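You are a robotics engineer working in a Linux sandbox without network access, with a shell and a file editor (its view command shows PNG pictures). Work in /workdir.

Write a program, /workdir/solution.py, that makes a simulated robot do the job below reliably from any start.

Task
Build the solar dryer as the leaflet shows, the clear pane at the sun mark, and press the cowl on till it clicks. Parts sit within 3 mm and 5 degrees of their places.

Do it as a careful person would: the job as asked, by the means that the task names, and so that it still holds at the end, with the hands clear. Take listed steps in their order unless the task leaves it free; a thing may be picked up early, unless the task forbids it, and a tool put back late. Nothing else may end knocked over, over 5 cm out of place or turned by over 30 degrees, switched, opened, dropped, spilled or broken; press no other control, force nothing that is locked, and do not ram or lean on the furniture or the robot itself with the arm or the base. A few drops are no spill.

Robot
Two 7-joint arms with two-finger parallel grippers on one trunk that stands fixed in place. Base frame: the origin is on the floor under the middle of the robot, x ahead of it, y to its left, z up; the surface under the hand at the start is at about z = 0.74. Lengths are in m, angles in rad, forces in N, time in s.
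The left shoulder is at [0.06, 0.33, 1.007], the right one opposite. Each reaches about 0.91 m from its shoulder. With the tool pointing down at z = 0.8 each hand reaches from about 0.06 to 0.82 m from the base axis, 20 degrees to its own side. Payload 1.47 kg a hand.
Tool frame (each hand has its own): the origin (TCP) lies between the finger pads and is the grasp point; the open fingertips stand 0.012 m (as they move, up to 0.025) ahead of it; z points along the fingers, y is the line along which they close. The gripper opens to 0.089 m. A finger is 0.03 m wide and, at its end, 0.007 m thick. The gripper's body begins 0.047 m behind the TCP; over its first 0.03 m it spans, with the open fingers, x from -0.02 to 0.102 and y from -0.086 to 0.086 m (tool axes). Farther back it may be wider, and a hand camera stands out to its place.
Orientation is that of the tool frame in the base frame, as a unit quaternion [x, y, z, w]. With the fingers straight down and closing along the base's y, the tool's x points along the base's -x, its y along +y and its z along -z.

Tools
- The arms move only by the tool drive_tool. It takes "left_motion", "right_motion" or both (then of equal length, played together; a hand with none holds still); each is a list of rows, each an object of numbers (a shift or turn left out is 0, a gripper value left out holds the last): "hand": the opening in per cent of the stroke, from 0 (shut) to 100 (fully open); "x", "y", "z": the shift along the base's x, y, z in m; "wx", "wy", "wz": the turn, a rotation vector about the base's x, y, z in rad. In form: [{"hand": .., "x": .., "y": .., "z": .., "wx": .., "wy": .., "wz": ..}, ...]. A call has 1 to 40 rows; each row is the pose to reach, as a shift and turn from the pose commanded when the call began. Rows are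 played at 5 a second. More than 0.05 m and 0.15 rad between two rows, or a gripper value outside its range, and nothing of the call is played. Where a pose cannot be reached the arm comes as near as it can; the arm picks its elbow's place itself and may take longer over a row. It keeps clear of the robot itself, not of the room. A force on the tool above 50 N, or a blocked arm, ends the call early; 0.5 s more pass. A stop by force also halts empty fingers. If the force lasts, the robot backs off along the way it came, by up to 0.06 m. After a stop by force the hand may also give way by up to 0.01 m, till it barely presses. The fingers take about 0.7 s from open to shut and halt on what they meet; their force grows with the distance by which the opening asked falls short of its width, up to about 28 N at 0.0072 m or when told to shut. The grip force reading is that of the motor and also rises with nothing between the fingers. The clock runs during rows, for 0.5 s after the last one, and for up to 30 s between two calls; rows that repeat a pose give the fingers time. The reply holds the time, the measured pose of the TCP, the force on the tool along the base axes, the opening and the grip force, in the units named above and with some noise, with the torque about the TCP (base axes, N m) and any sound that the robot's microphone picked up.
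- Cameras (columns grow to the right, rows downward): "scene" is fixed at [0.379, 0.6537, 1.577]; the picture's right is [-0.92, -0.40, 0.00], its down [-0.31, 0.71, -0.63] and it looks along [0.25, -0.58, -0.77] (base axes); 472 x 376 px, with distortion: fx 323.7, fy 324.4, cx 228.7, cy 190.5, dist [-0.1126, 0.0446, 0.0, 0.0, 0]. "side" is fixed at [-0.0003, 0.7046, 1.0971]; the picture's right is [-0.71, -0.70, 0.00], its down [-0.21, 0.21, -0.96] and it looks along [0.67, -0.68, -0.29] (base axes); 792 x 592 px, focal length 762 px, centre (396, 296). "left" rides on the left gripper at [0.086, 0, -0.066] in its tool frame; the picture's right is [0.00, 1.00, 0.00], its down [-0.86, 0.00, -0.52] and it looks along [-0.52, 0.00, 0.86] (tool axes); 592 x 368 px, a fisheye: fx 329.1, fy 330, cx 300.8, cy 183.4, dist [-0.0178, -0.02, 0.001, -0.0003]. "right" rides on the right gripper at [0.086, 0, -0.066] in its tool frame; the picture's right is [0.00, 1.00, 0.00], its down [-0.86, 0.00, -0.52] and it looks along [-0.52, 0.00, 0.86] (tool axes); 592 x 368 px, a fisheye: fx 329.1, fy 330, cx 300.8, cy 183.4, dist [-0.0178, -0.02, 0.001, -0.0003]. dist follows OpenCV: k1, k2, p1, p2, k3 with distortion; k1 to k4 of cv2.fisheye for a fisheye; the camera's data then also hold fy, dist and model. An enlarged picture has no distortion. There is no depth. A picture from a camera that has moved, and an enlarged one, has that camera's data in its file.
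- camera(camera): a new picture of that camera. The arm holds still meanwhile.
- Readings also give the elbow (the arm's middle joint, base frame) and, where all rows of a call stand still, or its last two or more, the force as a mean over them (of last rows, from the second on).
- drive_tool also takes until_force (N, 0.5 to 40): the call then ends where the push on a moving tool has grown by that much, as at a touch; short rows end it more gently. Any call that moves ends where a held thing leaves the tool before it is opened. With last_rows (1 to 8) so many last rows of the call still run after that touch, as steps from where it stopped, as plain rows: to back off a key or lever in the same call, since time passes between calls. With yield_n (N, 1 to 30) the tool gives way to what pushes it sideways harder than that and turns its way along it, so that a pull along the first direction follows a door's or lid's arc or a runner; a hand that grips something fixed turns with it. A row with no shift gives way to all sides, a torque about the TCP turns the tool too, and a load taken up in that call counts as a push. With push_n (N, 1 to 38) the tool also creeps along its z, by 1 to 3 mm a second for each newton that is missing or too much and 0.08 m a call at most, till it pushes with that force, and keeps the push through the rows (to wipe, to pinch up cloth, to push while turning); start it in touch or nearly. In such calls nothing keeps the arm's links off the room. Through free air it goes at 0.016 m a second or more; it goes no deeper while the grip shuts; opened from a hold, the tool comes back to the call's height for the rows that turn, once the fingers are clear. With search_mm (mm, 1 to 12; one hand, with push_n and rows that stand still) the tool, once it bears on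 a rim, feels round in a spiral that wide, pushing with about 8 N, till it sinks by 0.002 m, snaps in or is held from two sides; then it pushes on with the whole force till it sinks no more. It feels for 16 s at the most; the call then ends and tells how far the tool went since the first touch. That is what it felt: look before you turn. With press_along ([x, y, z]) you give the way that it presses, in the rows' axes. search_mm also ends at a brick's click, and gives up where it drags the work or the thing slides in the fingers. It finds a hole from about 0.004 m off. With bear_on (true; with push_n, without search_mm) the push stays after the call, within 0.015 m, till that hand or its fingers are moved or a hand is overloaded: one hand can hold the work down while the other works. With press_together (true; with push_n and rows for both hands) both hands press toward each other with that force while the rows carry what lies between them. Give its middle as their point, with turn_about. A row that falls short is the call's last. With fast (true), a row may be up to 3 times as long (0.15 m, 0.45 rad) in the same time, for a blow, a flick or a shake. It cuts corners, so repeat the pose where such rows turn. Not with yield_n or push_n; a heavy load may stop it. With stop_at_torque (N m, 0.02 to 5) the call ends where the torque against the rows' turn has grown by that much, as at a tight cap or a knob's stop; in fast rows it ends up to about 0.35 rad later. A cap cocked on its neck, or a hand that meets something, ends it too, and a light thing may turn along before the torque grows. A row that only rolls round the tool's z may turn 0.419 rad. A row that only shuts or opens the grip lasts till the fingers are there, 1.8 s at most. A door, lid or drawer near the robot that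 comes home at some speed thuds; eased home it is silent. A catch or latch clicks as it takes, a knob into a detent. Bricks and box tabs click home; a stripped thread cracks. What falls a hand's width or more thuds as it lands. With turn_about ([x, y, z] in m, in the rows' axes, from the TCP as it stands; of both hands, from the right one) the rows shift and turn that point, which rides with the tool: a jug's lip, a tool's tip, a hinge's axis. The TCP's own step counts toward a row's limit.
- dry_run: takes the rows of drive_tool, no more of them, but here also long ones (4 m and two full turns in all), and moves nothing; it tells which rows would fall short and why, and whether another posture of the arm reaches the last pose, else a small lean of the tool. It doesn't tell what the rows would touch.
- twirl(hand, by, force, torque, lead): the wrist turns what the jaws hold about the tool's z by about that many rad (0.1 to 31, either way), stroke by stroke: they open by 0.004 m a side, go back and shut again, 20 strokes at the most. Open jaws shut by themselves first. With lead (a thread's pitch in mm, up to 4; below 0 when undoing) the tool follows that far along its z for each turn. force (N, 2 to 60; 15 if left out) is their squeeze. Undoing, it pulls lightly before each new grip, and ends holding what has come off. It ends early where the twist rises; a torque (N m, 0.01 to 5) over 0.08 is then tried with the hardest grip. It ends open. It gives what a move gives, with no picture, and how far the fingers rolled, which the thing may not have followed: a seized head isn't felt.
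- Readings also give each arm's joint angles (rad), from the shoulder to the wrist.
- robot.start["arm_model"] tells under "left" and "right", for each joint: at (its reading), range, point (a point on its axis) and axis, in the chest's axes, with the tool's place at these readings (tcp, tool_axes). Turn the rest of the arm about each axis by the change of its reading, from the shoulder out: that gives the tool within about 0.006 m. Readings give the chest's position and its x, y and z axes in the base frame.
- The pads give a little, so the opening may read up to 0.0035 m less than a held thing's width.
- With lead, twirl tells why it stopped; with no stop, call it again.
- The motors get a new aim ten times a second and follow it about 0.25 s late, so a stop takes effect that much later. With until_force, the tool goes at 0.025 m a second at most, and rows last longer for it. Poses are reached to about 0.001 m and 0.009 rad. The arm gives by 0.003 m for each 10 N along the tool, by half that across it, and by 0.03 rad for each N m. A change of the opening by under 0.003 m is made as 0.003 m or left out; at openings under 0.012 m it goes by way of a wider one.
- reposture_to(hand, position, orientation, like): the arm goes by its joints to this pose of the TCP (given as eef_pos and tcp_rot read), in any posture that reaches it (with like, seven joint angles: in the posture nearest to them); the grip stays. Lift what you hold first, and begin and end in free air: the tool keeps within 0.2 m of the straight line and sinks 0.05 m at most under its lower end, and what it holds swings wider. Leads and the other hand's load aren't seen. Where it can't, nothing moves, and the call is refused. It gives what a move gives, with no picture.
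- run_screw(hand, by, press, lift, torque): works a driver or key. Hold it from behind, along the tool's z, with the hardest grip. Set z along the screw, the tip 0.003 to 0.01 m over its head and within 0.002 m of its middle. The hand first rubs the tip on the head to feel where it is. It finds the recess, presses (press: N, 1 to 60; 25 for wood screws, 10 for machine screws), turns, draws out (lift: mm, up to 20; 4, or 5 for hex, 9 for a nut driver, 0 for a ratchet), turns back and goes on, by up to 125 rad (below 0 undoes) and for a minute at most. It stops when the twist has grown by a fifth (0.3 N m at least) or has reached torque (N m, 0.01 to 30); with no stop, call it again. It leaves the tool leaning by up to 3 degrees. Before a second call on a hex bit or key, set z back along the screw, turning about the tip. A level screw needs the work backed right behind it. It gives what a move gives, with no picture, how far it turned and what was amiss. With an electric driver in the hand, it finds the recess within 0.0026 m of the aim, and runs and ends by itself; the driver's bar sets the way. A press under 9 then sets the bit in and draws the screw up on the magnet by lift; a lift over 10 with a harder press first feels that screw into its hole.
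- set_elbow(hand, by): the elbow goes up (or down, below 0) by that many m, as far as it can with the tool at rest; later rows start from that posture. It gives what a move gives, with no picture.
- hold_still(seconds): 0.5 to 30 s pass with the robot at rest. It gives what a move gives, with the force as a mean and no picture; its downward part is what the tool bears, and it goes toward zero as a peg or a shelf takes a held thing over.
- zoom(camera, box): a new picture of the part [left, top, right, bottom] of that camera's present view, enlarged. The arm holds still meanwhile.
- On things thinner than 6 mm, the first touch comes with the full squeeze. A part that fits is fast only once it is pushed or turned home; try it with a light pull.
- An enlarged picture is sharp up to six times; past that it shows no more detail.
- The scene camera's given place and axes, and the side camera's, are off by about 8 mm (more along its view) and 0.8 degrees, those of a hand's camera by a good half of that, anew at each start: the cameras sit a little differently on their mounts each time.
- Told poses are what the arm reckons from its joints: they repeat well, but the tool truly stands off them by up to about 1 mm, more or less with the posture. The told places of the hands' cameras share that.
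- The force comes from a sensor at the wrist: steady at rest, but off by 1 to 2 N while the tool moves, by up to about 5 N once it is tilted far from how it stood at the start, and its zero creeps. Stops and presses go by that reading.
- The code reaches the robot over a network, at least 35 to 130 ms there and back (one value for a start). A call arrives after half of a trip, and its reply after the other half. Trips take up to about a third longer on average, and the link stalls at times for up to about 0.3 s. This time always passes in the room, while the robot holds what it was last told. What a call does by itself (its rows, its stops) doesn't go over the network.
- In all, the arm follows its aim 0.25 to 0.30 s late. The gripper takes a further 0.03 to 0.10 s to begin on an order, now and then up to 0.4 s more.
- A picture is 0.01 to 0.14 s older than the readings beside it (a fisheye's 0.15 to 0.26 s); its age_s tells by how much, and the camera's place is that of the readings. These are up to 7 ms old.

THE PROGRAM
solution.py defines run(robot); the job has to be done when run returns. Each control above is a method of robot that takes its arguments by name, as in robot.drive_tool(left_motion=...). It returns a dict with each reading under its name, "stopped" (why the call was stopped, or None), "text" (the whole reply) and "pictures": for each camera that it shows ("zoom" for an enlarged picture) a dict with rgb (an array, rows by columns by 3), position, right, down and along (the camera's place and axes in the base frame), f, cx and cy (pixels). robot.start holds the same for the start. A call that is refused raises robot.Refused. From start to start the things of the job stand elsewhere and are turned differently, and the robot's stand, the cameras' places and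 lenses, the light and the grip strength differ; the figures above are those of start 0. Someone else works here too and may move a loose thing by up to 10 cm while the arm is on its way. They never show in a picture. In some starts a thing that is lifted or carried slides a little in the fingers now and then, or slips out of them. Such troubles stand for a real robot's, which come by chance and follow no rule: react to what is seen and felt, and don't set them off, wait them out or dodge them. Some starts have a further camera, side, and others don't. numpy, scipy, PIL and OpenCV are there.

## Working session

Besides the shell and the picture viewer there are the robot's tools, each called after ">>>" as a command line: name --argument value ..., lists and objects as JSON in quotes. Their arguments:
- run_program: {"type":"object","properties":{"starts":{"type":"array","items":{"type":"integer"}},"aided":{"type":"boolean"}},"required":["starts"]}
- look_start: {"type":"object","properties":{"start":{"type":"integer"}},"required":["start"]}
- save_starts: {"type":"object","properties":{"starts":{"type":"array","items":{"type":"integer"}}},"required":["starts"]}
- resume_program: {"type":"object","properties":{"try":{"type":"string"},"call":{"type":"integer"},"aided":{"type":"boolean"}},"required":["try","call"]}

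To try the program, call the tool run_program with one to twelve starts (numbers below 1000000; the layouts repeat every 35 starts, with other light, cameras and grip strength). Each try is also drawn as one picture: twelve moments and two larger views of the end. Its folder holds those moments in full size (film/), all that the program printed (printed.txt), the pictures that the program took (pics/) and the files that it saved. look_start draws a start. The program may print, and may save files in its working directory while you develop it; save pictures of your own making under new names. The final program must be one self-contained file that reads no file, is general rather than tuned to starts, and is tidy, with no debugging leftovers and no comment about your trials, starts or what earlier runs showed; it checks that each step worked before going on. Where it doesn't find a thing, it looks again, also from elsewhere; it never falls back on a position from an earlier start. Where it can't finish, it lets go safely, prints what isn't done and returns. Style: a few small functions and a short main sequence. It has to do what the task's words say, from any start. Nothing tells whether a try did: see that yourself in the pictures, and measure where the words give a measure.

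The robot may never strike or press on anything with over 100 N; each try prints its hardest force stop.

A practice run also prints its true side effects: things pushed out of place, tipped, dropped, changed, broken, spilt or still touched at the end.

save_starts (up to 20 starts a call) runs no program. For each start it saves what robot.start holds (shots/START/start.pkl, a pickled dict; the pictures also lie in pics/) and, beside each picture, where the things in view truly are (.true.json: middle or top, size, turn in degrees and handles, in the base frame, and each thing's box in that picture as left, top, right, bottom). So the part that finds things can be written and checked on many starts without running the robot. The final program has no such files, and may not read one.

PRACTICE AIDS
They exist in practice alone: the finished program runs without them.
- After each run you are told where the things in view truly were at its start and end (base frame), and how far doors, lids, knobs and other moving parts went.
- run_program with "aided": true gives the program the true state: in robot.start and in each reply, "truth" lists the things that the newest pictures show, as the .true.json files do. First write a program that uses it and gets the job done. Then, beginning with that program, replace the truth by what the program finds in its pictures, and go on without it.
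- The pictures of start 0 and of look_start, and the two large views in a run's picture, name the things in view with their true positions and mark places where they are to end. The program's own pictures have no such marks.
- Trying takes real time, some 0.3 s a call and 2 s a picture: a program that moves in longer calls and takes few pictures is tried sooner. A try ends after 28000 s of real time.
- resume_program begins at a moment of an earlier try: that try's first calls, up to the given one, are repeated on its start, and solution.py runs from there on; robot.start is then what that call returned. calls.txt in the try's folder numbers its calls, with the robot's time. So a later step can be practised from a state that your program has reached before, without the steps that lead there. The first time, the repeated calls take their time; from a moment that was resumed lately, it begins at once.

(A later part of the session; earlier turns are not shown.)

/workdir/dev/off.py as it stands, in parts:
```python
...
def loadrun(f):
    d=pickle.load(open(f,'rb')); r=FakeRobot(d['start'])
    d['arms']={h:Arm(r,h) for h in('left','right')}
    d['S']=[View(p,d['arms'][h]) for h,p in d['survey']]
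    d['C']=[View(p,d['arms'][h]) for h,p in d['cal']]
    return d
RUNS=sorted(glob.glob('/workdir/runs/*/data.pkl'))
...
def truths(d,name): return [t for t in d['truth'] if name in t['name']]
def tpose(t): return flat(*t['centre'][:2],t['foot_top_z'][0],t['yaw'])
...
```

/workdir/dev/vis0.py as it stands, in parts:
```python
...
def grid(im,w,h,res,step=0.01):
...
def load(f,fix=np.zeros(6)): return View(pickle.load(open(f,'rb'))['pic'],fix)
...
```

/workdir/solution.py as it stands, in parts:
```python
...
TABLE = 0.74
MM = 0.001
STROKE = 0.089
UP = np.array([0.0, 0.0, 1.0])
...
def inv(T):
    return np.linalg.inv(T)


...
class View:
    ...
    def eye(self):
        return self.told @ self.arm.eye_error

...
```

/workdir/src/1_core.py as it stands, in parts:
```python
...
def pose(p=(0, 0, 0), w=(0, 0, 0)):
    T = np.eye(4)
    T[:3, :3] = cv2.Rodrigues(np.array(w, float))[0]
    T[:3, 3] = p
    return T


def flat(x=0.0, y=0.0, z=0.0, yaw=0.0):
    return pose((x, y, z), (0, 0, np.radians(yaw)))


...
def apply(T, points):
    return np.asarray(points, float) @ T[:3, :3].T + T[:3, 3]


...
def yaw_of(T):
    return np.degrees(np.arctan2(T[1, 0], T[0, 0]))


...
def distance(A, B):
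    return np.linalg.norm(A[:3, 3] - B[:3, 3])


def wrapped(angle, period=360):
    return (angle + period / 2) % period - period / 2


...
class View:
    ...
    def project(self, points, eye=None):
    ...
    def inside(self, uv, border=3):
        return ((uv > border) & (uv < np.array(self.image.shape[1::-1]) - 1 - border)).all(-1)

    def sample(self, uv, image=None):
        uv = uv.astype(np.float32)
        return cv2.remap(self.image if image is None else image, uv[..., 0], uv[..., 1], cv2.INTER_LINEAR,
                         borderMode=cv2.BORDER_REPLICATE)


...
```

View /workdir/dev/m.png

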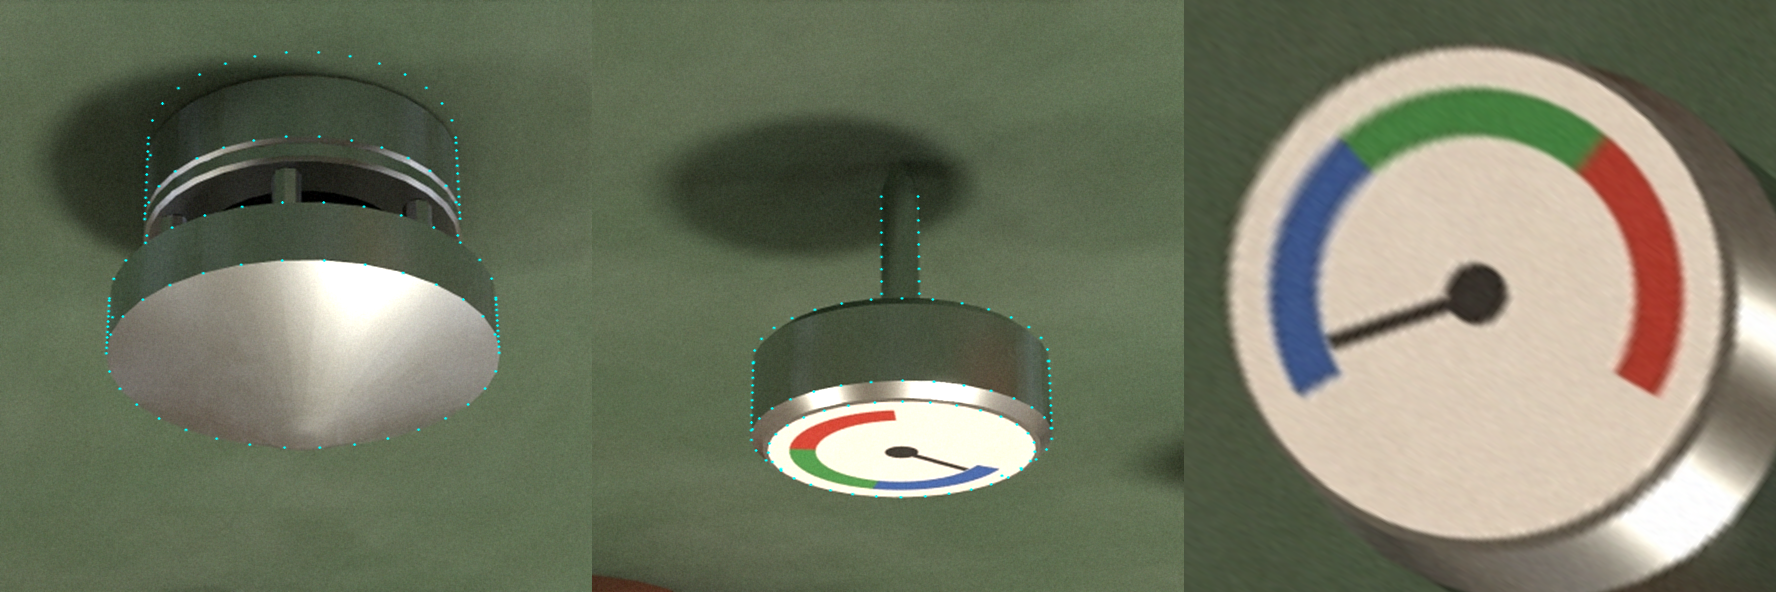

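```bash
cd /workdir && python - <<'E'
s=open('src/2_parts.py').read()
def rep(a,b):
    global s
    assert a in s,a
    s=s.replace(a,b)
rep('''SHELVES = [(52, (2, 22), (z - 7.5, z)) for z in (43, 88)]
WALL = Shape(
    "runner wall", [box(58, 2, (0, 136)), *[box(*shelf) for shelf in SHELVES]],
    [wire(58, 2, (0, 136)), *[outline(46, (2, 22), z) for z in (43, 88)]],''','''RUNNERS = (43.5, 88)
WALL = Shape(
    "runner wall", [box(58, 2, (0, 136)), *[box(51, (2, 22), (z - 7.5, z)) for z in RUNNERS],
                    *[box(51, (2, 11.7), (z, z + 8)) for z in RUNNERS]],
    [wire(58, 2, (0, 136)), *[line((-42, y, z + dz), (42, y, z + dz), 10) for z in RUNNERS
                              for y, dz in ((22, 0), (22, -7.5), (11.7, 0), (11.7, 8), (2, 8))]],''')
rep('''box(70, 2.4, (122, 136))],
    [wire(70, 2.4, (122, 136)),''','''box(72, 2.3, (122, 136))],
    [wire(72, 2.3, (122, 136)),''')
rep('ring(23, 26), ring(8, 6.3','ring(22.4, 26), ring(18.5, 26), ring(8, 6.3')
rep('''[np.vstack([drum(25, (24, 31)), [0, 0, 41]]), drum(20.5, (0, 24))],
    [ring(25, 31, count=48), ring(25, 24), ring(20.5, 0)], [(25, 24, 31), (20.5, 0, 14)]''','''[np.vstack([drum(25, (22.5, 30.5)), [0, 0, 41]]), drum(21, (0, 22.5))],
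    [ring(25, 30.5, count=64), ring(25, 22.5), ring(21, 0)], [(25, 22.5, 30.5), (21, 0, 11)]''')
rep('''[drum(19, (27, 41)), drum(2.5, (0, 27))], [ring(17, 41, count=48), ring(19, 39)],
    [(19, 29, 39), (2.5, 3, 27)],''','''[np.vstack([drum(19, (28, 39.3)), drum(16.8, [41])]), drum(2.5, (0, 28))],
    [ring(16.8, 41), ring(14, 41, arc=(-25, 210)), ring(10.7, 41, arc=(-25, 210)), ring(2, 41, count=8),
     ring(19, 39.3), ring(19, 28.5)], [(19, 28.5, 39.3), (2.5, 3, 28)],''')
rep('''[box(107, 22, (0, 20))], [wire(107, 22, (0, 20))],
    colours=[("wood", outline(102, 17, 20)), ("green", outline(120, 36, 20))])''','''[box(105, 25, (0, 18))], [wire(105, 25, (0, 18))],
    colours=[("wood", outline(99, 19, 18)), ("green", outline(118, 38, 18))])''')
rep('''[box(50, (-78, 125), (0, 10))], [outline(50, (-78, 125), 10)],
    colours=[("wood", patch(42, (-50, 100), 10, 6))])''','''[box(54, 96, (0, 22))], [wire(54, 96, (0, 22))],
    colours=[("wood", patch(46, 88, 22, 6)), ("!wood", outline(66, 122, 22))])
STAND_SLOTS = [(POST, flat(x * MM, 0, 0.006)) for x in (-82.5, -27.5, 27.5, 82.5)]
RACK_SLOTS = [(shape, flat(0, y * MM, 0.006, yaw) @ pose(w=(np.radians(lean), 0, 0))) for shape, y, yaw, lean in (
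    (WALL, -71.3, 180, -3.5), (PANE, -24, 0, 1.4), (PANEL, 24, 0, 1.4), (WALL, 71.3, 0, -3.5))]''')
open('src/2_parts.py','w').write(s)
E
cat >> dev/off.py <<'E'
def truth_scene(d):
    S=[]
    for shape,n in((BASE,'dryer base'),(STONE,'heat stone'),(SIEVE,'drying sieve'),(ROOF,'dryer roof'),(PIPE,'chimney pipe'),(COWL,'chimney cowl'),(THERMOMETER,'stem thermo')):
        S+=[Thing(shape,tpose(t)) for t in truths(d,n)]
    P=sorted(truths(d,'post'),key=lambda t:t['centre'][0]); c=np.mean([t['centre'] for t in P],0)
    st=Thing(STAND,flat(c[0],c[1],TABLE,P[2]['yaw'])); S+=[st]+[Thing(s,l,st) for s,l in STAND_SLOTS]
    pn=truths(d,'clear')[0]; rk=Thing(RACK,flat(*pn['centre'][:2],TABLE,pn['yaw'])@flat(0,.026)); S+=[rk]+[Thing(s,l,rk) for s,l in RACK_SLOTS]
    return S
E
cat > dev/t1.py <<'E'
exec(open('/workdir/dev/off.py').read())
eyes=pickle.load(open('/workdir/dev/eyes.pkl','rb'))
from collections import defaultdict
R=defaultdict(list)
for f in RUNS:
    d=loadrun(f); S=truth_scene(d)
    for h,a in d['arms'].items(): a.eye_error=eyes[f,h]
    refs=[]
    for v in d['S']:
        v.hands=[Thing(hand_shape(STROKE),v.tcp)]
        L=np.log(cv2.GaussianBlur(v.image,(0,0),.8)+4); gr=2*L[...,1]-L[...,0]-L[...,2]
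        ref=np.median(L[gr>np.percentile(gr,80)],0); refs.append(np.exp(ref).round())
        for t in S:
            for k,(c,P) in enumerate(t.shape.colours):
                P=apply(t.pose,P); uv=v.project(P); ok=v.inside(uv)
                for o in S+v.hands: ok&=~o.hides(P,v.eye[:3,3],-.001 if o is t else .004) if not (o is t and t.shape in(PIPE,POST,PANE,PANEL)) else True
                if ok.sum()>3:
                    x=v.sample(uv[ok][None],L)[0]-ref
                    R[t.shape.name,k,c].append(np.c_[x[:,0]-x[:,1],x[:,2]-x[:,1],x.mean(1)])
    print(f[-20:],*refs)
for k,v in R.items():
    v=np.vstack(v); print(k,len(v),'r-g',np.percentile(v[:,0],[5,50,95]),'b-g',np.percentile(v[:,1],[5,50,95]),'lum',np.percentile(v[:,2],[5,50,95]))
E
python dev/t1.py
```

```text
/008_start5/data.pkl [104. 116.  90.] [100. 112.  85.] [ 95. 106.  81.] [ 98. 102.  74.] [79. 83. 59.] [78. 82. 59.]
/009_start0/data.pkl [ 88. 103.  83.] [80. 94. 74.] [73. 86. 68.] [110. 124.  96.] [76. 86. 66.] [85. 96. 74.]
/009_start1/data.pkl [ 99. 110.  83.] [88. 98. 73.] [ 89. 100.  74.] [53. 58. 42.] [53. 58. 42.] [56. 63. 46.]
009_start10/data.pkl [110. 119.  91.] [103. 111.  85.] [101. 110.  83.] [111. 115.  86.] [111. 116.  86.] [103. 108.  80.]
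009_start11/data.pkl [105. 117.  89.] [84. 93. 70.] [ 95. 106.  80.] [104. 115.  88.] [89. 99. 75.] [83. 92. 69.]
009_start14/data.pkl [111. 128. 102.] [79. 91. 71.] [ 92. 105.  83.] [111. 128. 102.] [81. 94. 74.] [82. 94. 74.]
/009_start8/data.pkl [126. 139. 108.] [119. 132. 101.] [117. 129. 100.] [ 97. 105.  81.] [83. 90. 69.] [83. 90. 69.]
('base', 0, 'wood') 1951 r-g [0.41 0.48 0.53] b-g [-0.29 -0.21 -0.09] lum [0.15 0.32 0.5 ]
('base', 1, 'wood') 1943 r-g [0.44 0.49 0.55] b-g [-0.29 -0.22 -0.1 ] lum [-0.2   0.29  0.47]
('base', 2, 'dark') 1988 r-g [0.18 0.21 0.31] b-g [0.09 0.19 0.22] lum [-0.46 -0.34 -0.23]
('base', 4, '!wood') 1990 r-g [-0.01  0.03  0.42] b-g [-0.23  0.02  0.06] lum [-0.58 -0.02  0.12]
('stone', 0, 'speckled') 820 r-g [0.11 0.15 0.17] b-g [0.15 0.18 0.2 ] lum [0.06 0.39 0.65]
('stone', 1, 'green') 1311 r-g [-0.02  0.01  0.11] b-g [-0.    0.03  0.12] lum [-0.35 -0.02  0.14]
('sieve', 0, 'wood') 2805 r-g [0.21 0.32 0.36] b-g [-0.08 -0.03  0.02] lum [0.34 0.64 0.78]
('sieve', 1, 'grey') 2667 r-g [0.15 0.17 0.37] b-g [-0.08  0.18  0.21] lum [-0.13  0.39  0.84]
('sieve', 2, 'green') 2797 r-g [-0.01  0.02  0.3 ] b-g [-0.1   0.02  0.05] lum [-0.41  0.03  0.17]
('stand', 0, 'wood') 570 r-g [0.42 0.46 0.5 ] b-g [-0.15 -0.1  -0.05] lum [0.01 0.34 0.52]
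('stand', 1, 'green') 1099 r-g [-0.01  0.02  0.37] b-g [-0.1   0.02  0.04] lum [-0.38 -0.05  0.1 ]
('post', 0, 'wood') 846 r-g [0.31 0.4  0.51] b-g [-0.31 -0.2  -0.09] lum [-0.03  0.39  0.59]
('post', 1, 'wood') 934 r-g [0.36 0.43 0.5 ] b-g [-0.43 -0.3  -0.2 ] lum [-0.39  0.02  0.43]
('rack', 1, '!wood') 1149 r-g [-0.01  0.03  0.34] b-g [-0.13  0.02  0.09] lum [-0.54 -0.11  0.07]
('runner wall', 0, 'white') 943 r-g [0.11 0.18 0.27] b-g [0.06 0.14 0.18] lum [0.29 0.64 0.86]
('clear pane', 0, 'yellow') 497 r-g [0.26 0.38 0.42] b-g [-1.41 -0.95 -0.52] lum [-0.38  0.13  0.54]
('black panel', 0, 'dark') 490 r-g [0.13 0.21 0.29] b-g [0.11 0.17 0.23] lum [-0.83 -0.57 -0.26]
('base', 3, 'dark') 143 r-g [0.17 0.19 0.21] b-g [0.19 0.21 0.23] lum [-0.59 -0.42 -0.31]
('roof', 0, 'red') 1878 r-g [0.72 0.88 1.01] b-g [0.01 0.07 0.12] lum [-0.15  0.06  0.27]
('roof', 1, 'red') 1868 r-g [0.73 0.89 1.02] b-g [0.02 0.08 0.13] lum [-0.15  0.06  0.27]
('roof', 2, '!red') 1863 r-g [-0.01  0.02  0.24] b-g [-0.01  0.02  0.05] lum [-0.26  0.02  0.14]
('roof', 3, '!red') 889 r-g [0.14 0.27 0.59] b-g [0.12 0.19 0.27] lum [-0.26  0.33  0.88]
('rack', 0, 'wood') 254 r-g [0.26 0.47 0.54] b-g [-0.2  -0.09  0.06] lum [-0.74  0.12  0.32]
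('pipe', 4, 'green') 704 r-g [-0.02  0.02  0.2 ] b-g [-0.01  0.03  0.22] lum [-0.93 -0.17 -0.01]
('cowl', 2, 'green') 724 r-g [-0.02  0.01  0.07] b-g [-0.    0.02  0.09] lum [-0.48 -0.03  0.06]
('pipe', 0, 'dark') 172 r-g [0.12 0.17 0.23] b-g [0.13 0.21 0.26] lum [-1.4  -0.89 -0.69]
('pipe', 1, 'dark') 152 r-g [0.13 0.18 0.24] b-g [0.12 0.21 0.25] lum [-2.02 -0.83 -0.59]
('pipe', 2, 'dark') 148 r-g [0.06 0.19 0.28] b-g [0.06 0.17 0.24] lum [-2.02 -1.17 -0.49]
('pipe', 3, 'green') 587 r-g [-0.02  0.01  0.2 ] b-g [-0.02  0.02  0.22] lum [-0.89 -0.06  0.08]
('thermometer', 0, 'white') 701 r-g [0.05 0.16 0.32] b-g [0.09 0.2  0.27] lum [-0.16  0.82  1.13]
('thermometer', 1, '!green') 693 r-g [0.   0.12 0.48] b-g [0.04 0.18 0.32] lum [-0.1   0.65  1.06]
('thermometer', 2, 'green') 689 r-g [-0.01  0.02  0.72] b-g [-0.02  0.03  0.12] lum [-0.41 -0.    0.22]
```

```bash
cd /workdir && cat > src/4_search.py <<'E'


# ---------------------------------------------------------------- searching by colour

def ramp(x, zero, one):
    return np.clip((x - zero) / (one - zero), 0, 1)


def colour_maps(view):
    """How well each pixel fits each colour, judged against the green of the table; -1 behind the fingers."""
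    logs = np.log(cv2.GaussianBlur(view.image, (0, 0), 0.7) + 4)
    soft = cv2.GaussianBlur(logs, (0, 0), 0.8)
    greenness = 2 * soft[..., 1] - soft[..., 0] - soft[..., 2]
    r, g, b = np.moveaxis(soft - np.median(soft[greenness > np.percentile(greenness, 85)], axis=0), -1, 0)
    light, r, b = (r + g + b) / 3, r - g, b - g
    grain = cv2.GaussianBlur(np.abs(logs - cv2.GaussianBlur(logs, (0, 0), 2.5)).mean(2), (0, 0), 2.5)
    green, plain = ramp(np.hypot(r, b), 0.17, 0.09), ramp(np.hypot(r - 0.18, b - 0.19), 0.18, 0.1)
    maps = dict(green=green, grey=plain * ramp(light, -0.35, -0.1), white=plain * ramp(light, 0.25, 0.6),
                dark=plain * ramp(light, 0.0, -0.2), black=(1 - green) * ramp(light, -0.45, -0.7),
                speckled=plain * ramp(grain, 0.04, 0.09), red=ramp(r, 0.55, 0.7) * ramp(b, -0.15, -0.05),
                wood=ramp(r - b, 0.15, 0.28) * ramp(r, 0.72, 0.6) * ramp(b, -0.65, -0.45),
                yellow=ramp(b, -0.35, -0.6), seen=np.ones_like(r))
    for hand in view.hands:
        for solid in hand.shape.opaque:
            points = apply(hand.pose, solid.points)
            if apply(inv(view.eye), points)[:, 2].min() > 0.01:
                cv2.fillConvexPoly(maps["seen"], cv2.convexHull(view.project(points).astype(np.int32)), 0)
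    maps["seen"] = cv2.erode(maps["seen"], np.ones((9, 9)), borderValue=0)
    return maps


class Atlas:
    """Level cuts through what some pictures show of a part of the table."""
    CELL, RIM = 0.004, 44

    def __init__(self, views, x=(0.26, 1.02), y=(-0.76, 0.68)):
        self.views, self.maps, self.cuts = views, [colour_maps(view) for view in views], {}
        rim = self.RIM * self.CELL
        self.grid = np.stack(np.meshgrid(*[np.arange(a - rim, b + rim, self.CELL) for a, b in (x, y)], [TABLE],
                                         indexing="ij"), -1)[:, :, 0].astype(np.float32)

    def cut(self, height):
        """For each colour, the mean and the best fit at this height over the pictures that see a cell."""
        level = round(height / self.CELL)
        if level not in self.cuts:
            places = [view.project(self.grid + UP * level * self.CELL) for view in self.views]
            self.cuts[level] = {"places": [uv.astype(np.float32) for uv in places]}
        return self.cuts[level]

    def samples(self, colour, height):
        cut = self.cut(height)
        return np.array([view.sample(uv, maps[colour]) for view, uv, maps in zip(self.views, cut["places"], self.maps)])

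    def layer(self, colour, height):
        if colour[0] == "!":
            return 1 - self.layer(colour[1:], height)
        cut = self.cut(height)
        if colour not in cut:
            seen = self.samples("seen", height)
            cut[colour] = ((self.samples(colour, height) * seen).sum(0) + 0.04) / (seen.sum(0) + 0.1)
        return cut[colour]

    def search(self, thing, scene, count=3):
        """The poses on the table at which the colours of the thing and its riders fit best, each with its score."""
        marks = [(colour, apply(inv(thing.pose) @ rider.pose, points)) for rider in scene if rider.rides_on(thing)
                 for colour, points in rider.shape.colours]
        rows, columns = np.array(self.grid.shape[:2]) - 2 * self.RIM
        yaws = np.arange(0, 180, 4) if thing.shape.ways and len(marks) > 1 else [0]
        if any(rider.carrier is thing for rider in scene):
            yaws = np.arange(0, 360, 3)
        scores = np.zeros((len(yaws), rows, columns), np.float32)
        for (colour, points), (score, yaw) in itertools.product(marks, zip(scores, yaws)):
            layer = self.layer(colour, points[:, 2].mean())
            cells = np.rint(apply(flat(yaw=yaw), points[::1 + len(points) // 25])[:, :2] / self.CELL).astype(int)
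            score += sum(layer[i:i + rows, j:j + columns] for i, j in cells + self.RIM) / (len(cells) * len(marks))
        best, found = scores.max(0), []
        for _ in range(count):
            i, j = np.unravel_index(best.argmax(), best.shape)
            found.append((best[i, j], flat(*self.grid[i + self.RIM, j + self.RIM], yaws[scores[:, i, j].argmax()])))
            cv2.circle(best, (int(j), int(i)), int(thing.shape.corners[:, :2].max() / self.CELL) + 4, 0, -1)
        return found
E
python - <<'E'
s=open('/workdir/src/2_parts.py').read()
s=s.replace('''*[("dark", ring(11, z, count=8)) for z in (10, 40, 70)]''','''*[("black", ring(11, z, count=8)) for z in (10, 40, 70)]''')
open('/workdir/src/2_parts.py','w').write(s)
E
cat > dev/t2.py <<'E'
exec(open('/workdir/dev/off.py').read())
import time
eyes=pickle.load(open('/workdir/dev/eyes.pkl','rb'))
for f in RUNS:
    d=loadrun(f); S=truth_scene(d); t0=time.time()
    for v in d['S']: v.hands=[Thing(hand_shape(STROKE),v.tcp)]
    for h,a in d['arms'].items(): a.eye_error=eyes[f,h]
    A=Atlas(d['S']); o=f[-18:-9]; done=set()
    for t in S:
        if t.carrier or t.shape in done: continue
        done.add(t.shape); o+=' | '+t.shape.name[:5]
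        for sc,T in A.search(t,S,3 if t.shape is SIEVE else 2):
            n=min([u for u in S if not u.carrier],key=lambda u:distance(u.pose,T)); e=distance(n.pose,T)
            o+=f' {sc:.2f}'+(f'({e*1000:.0f},{wrapped(yaw_of(T)-yaw_of(n.pose),180)*(t.shape.ways>0):.0f})' if n.shape is t.shape and e<.03 else '['+(n.shape.name[:4] if e<.06 else '')+']')
    print(o,round(time.time()-t0,1))
E
python dev/t2.py
```

```text
08_start5 | base 0.94(1,-1) 0.60[] | stone 0.89(4,-6) 0.73[pipe] | sieve 0.89(1,0) 0.88(3,-1) 0.51[] | roof 0.95(5,-1) 0.65[] | pipe 0.88(1,0) 0.54[] | cowl 0.97(5,0) 0.82[ther] | therm 0.93(5,-89) 0.83[cowl] | stand 0.95(2,0) 0.89[] | rack 0.74(4,-1) 0.51[] 1.8
09_start0 | base 0.87(2,1) 0.55[] | stone 0.91(11,0) 0.74[pipe] | sieve 0.89(2,1) 0.88(2,2) 0.52[ston] | roof 0.98(2,-1) 0.65[] | pipe 0.86(5,-0) 0.56[] | cowl 0.96(4,-0) 0.85[ston] | therm 0.96(3,34) 0.80[cowl] | stand 0.95(2,1) 0.90[] | rack 0.79(4,0) 0.53[] 1.8
09_start1 | base 0.92(4,-1) 0.42[] | stone 0.87(6,1) 0.74[pipe] | sieve 0.87(3,0) 0.86(3,-6) 0.52[] | roof 0.97(4,-1) 0.64[ther] | pipe 0.84(6,-0) 0.49[pipe] | cowl 0.97(4,0) 0.83[ston] | therm 0.91(2,54) 0.81[cowl] | stand 0.93(3,1) 0.89[] | rack 0.85(4,-1) 0.53[] 1.8
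9_start10 | base 0.92(4,0) 0.44[] | stone 0.88(3,10) 0.75[pipe] | sieve 0.87(2,1) 0.86(9,4) 0.52[] | roof 0.98(2,0) 0.63[] | pipe 0.86(3,-0) 0.59[] | cowl 0.92(8,-0) 0.82[ston] | therm 0.80(4,-42) 0.76[cowl] | stand 0.93(2,1) 0.90[] | rack 0.84(1,1) 0.52[] 1.8
9_start11 | base 0.92(1,1) 0.49[] | stone 0.95(11,2) 0.76[pipe] | sieve 0.88(5,0) 0.86(2,2) 0.52[] | roof 0.97(3,0) 0.64[] | pipe 0.88(3,0) 0.56[] | cowl 0.96(4,0) 0.82[ston] | therm 0.82[cowl] 0.73[] | stand 0.92(3,-1) 0.88[] | rack 0.81(2,1) 0.54[] 1.8
9_start14 | base 0.91(2,-3) 0.55[] | stone 0.92(8,0) 0.72[pipe] | sieve 0.93(1,2) 0.93(0,2) 0.53[] | roof 0.98(1,2) 0.64[] | pipe 0.85(4,-0) 0.51[] | cowl 0.98(5,-0) 0.82[ston] | therm 0.78(7,48) 0.75[cowl] | stand 0.93(2,1) 0.90[] | rack 0.82(1,-1) 0.52[] 1.8
09_start8 | base 0.92(1,-2) 0.62[] | stone 0.91(3,-17) 0.75[pipe] | sieve 0.92(3,0) 0.85(0,1) 0.54[] | roof 0.97(3,-1) 0.69[] | pipe 0.83(2,-0) 0.57[pipe] | cowl 0.96(3,-0) 0.82[ston] | therm 0.89(4,-80) 0.81[cowl] | stand 0.93(3,2) 0.88[] | rack 0.78(4,-1) 0.52[] 1.8
```

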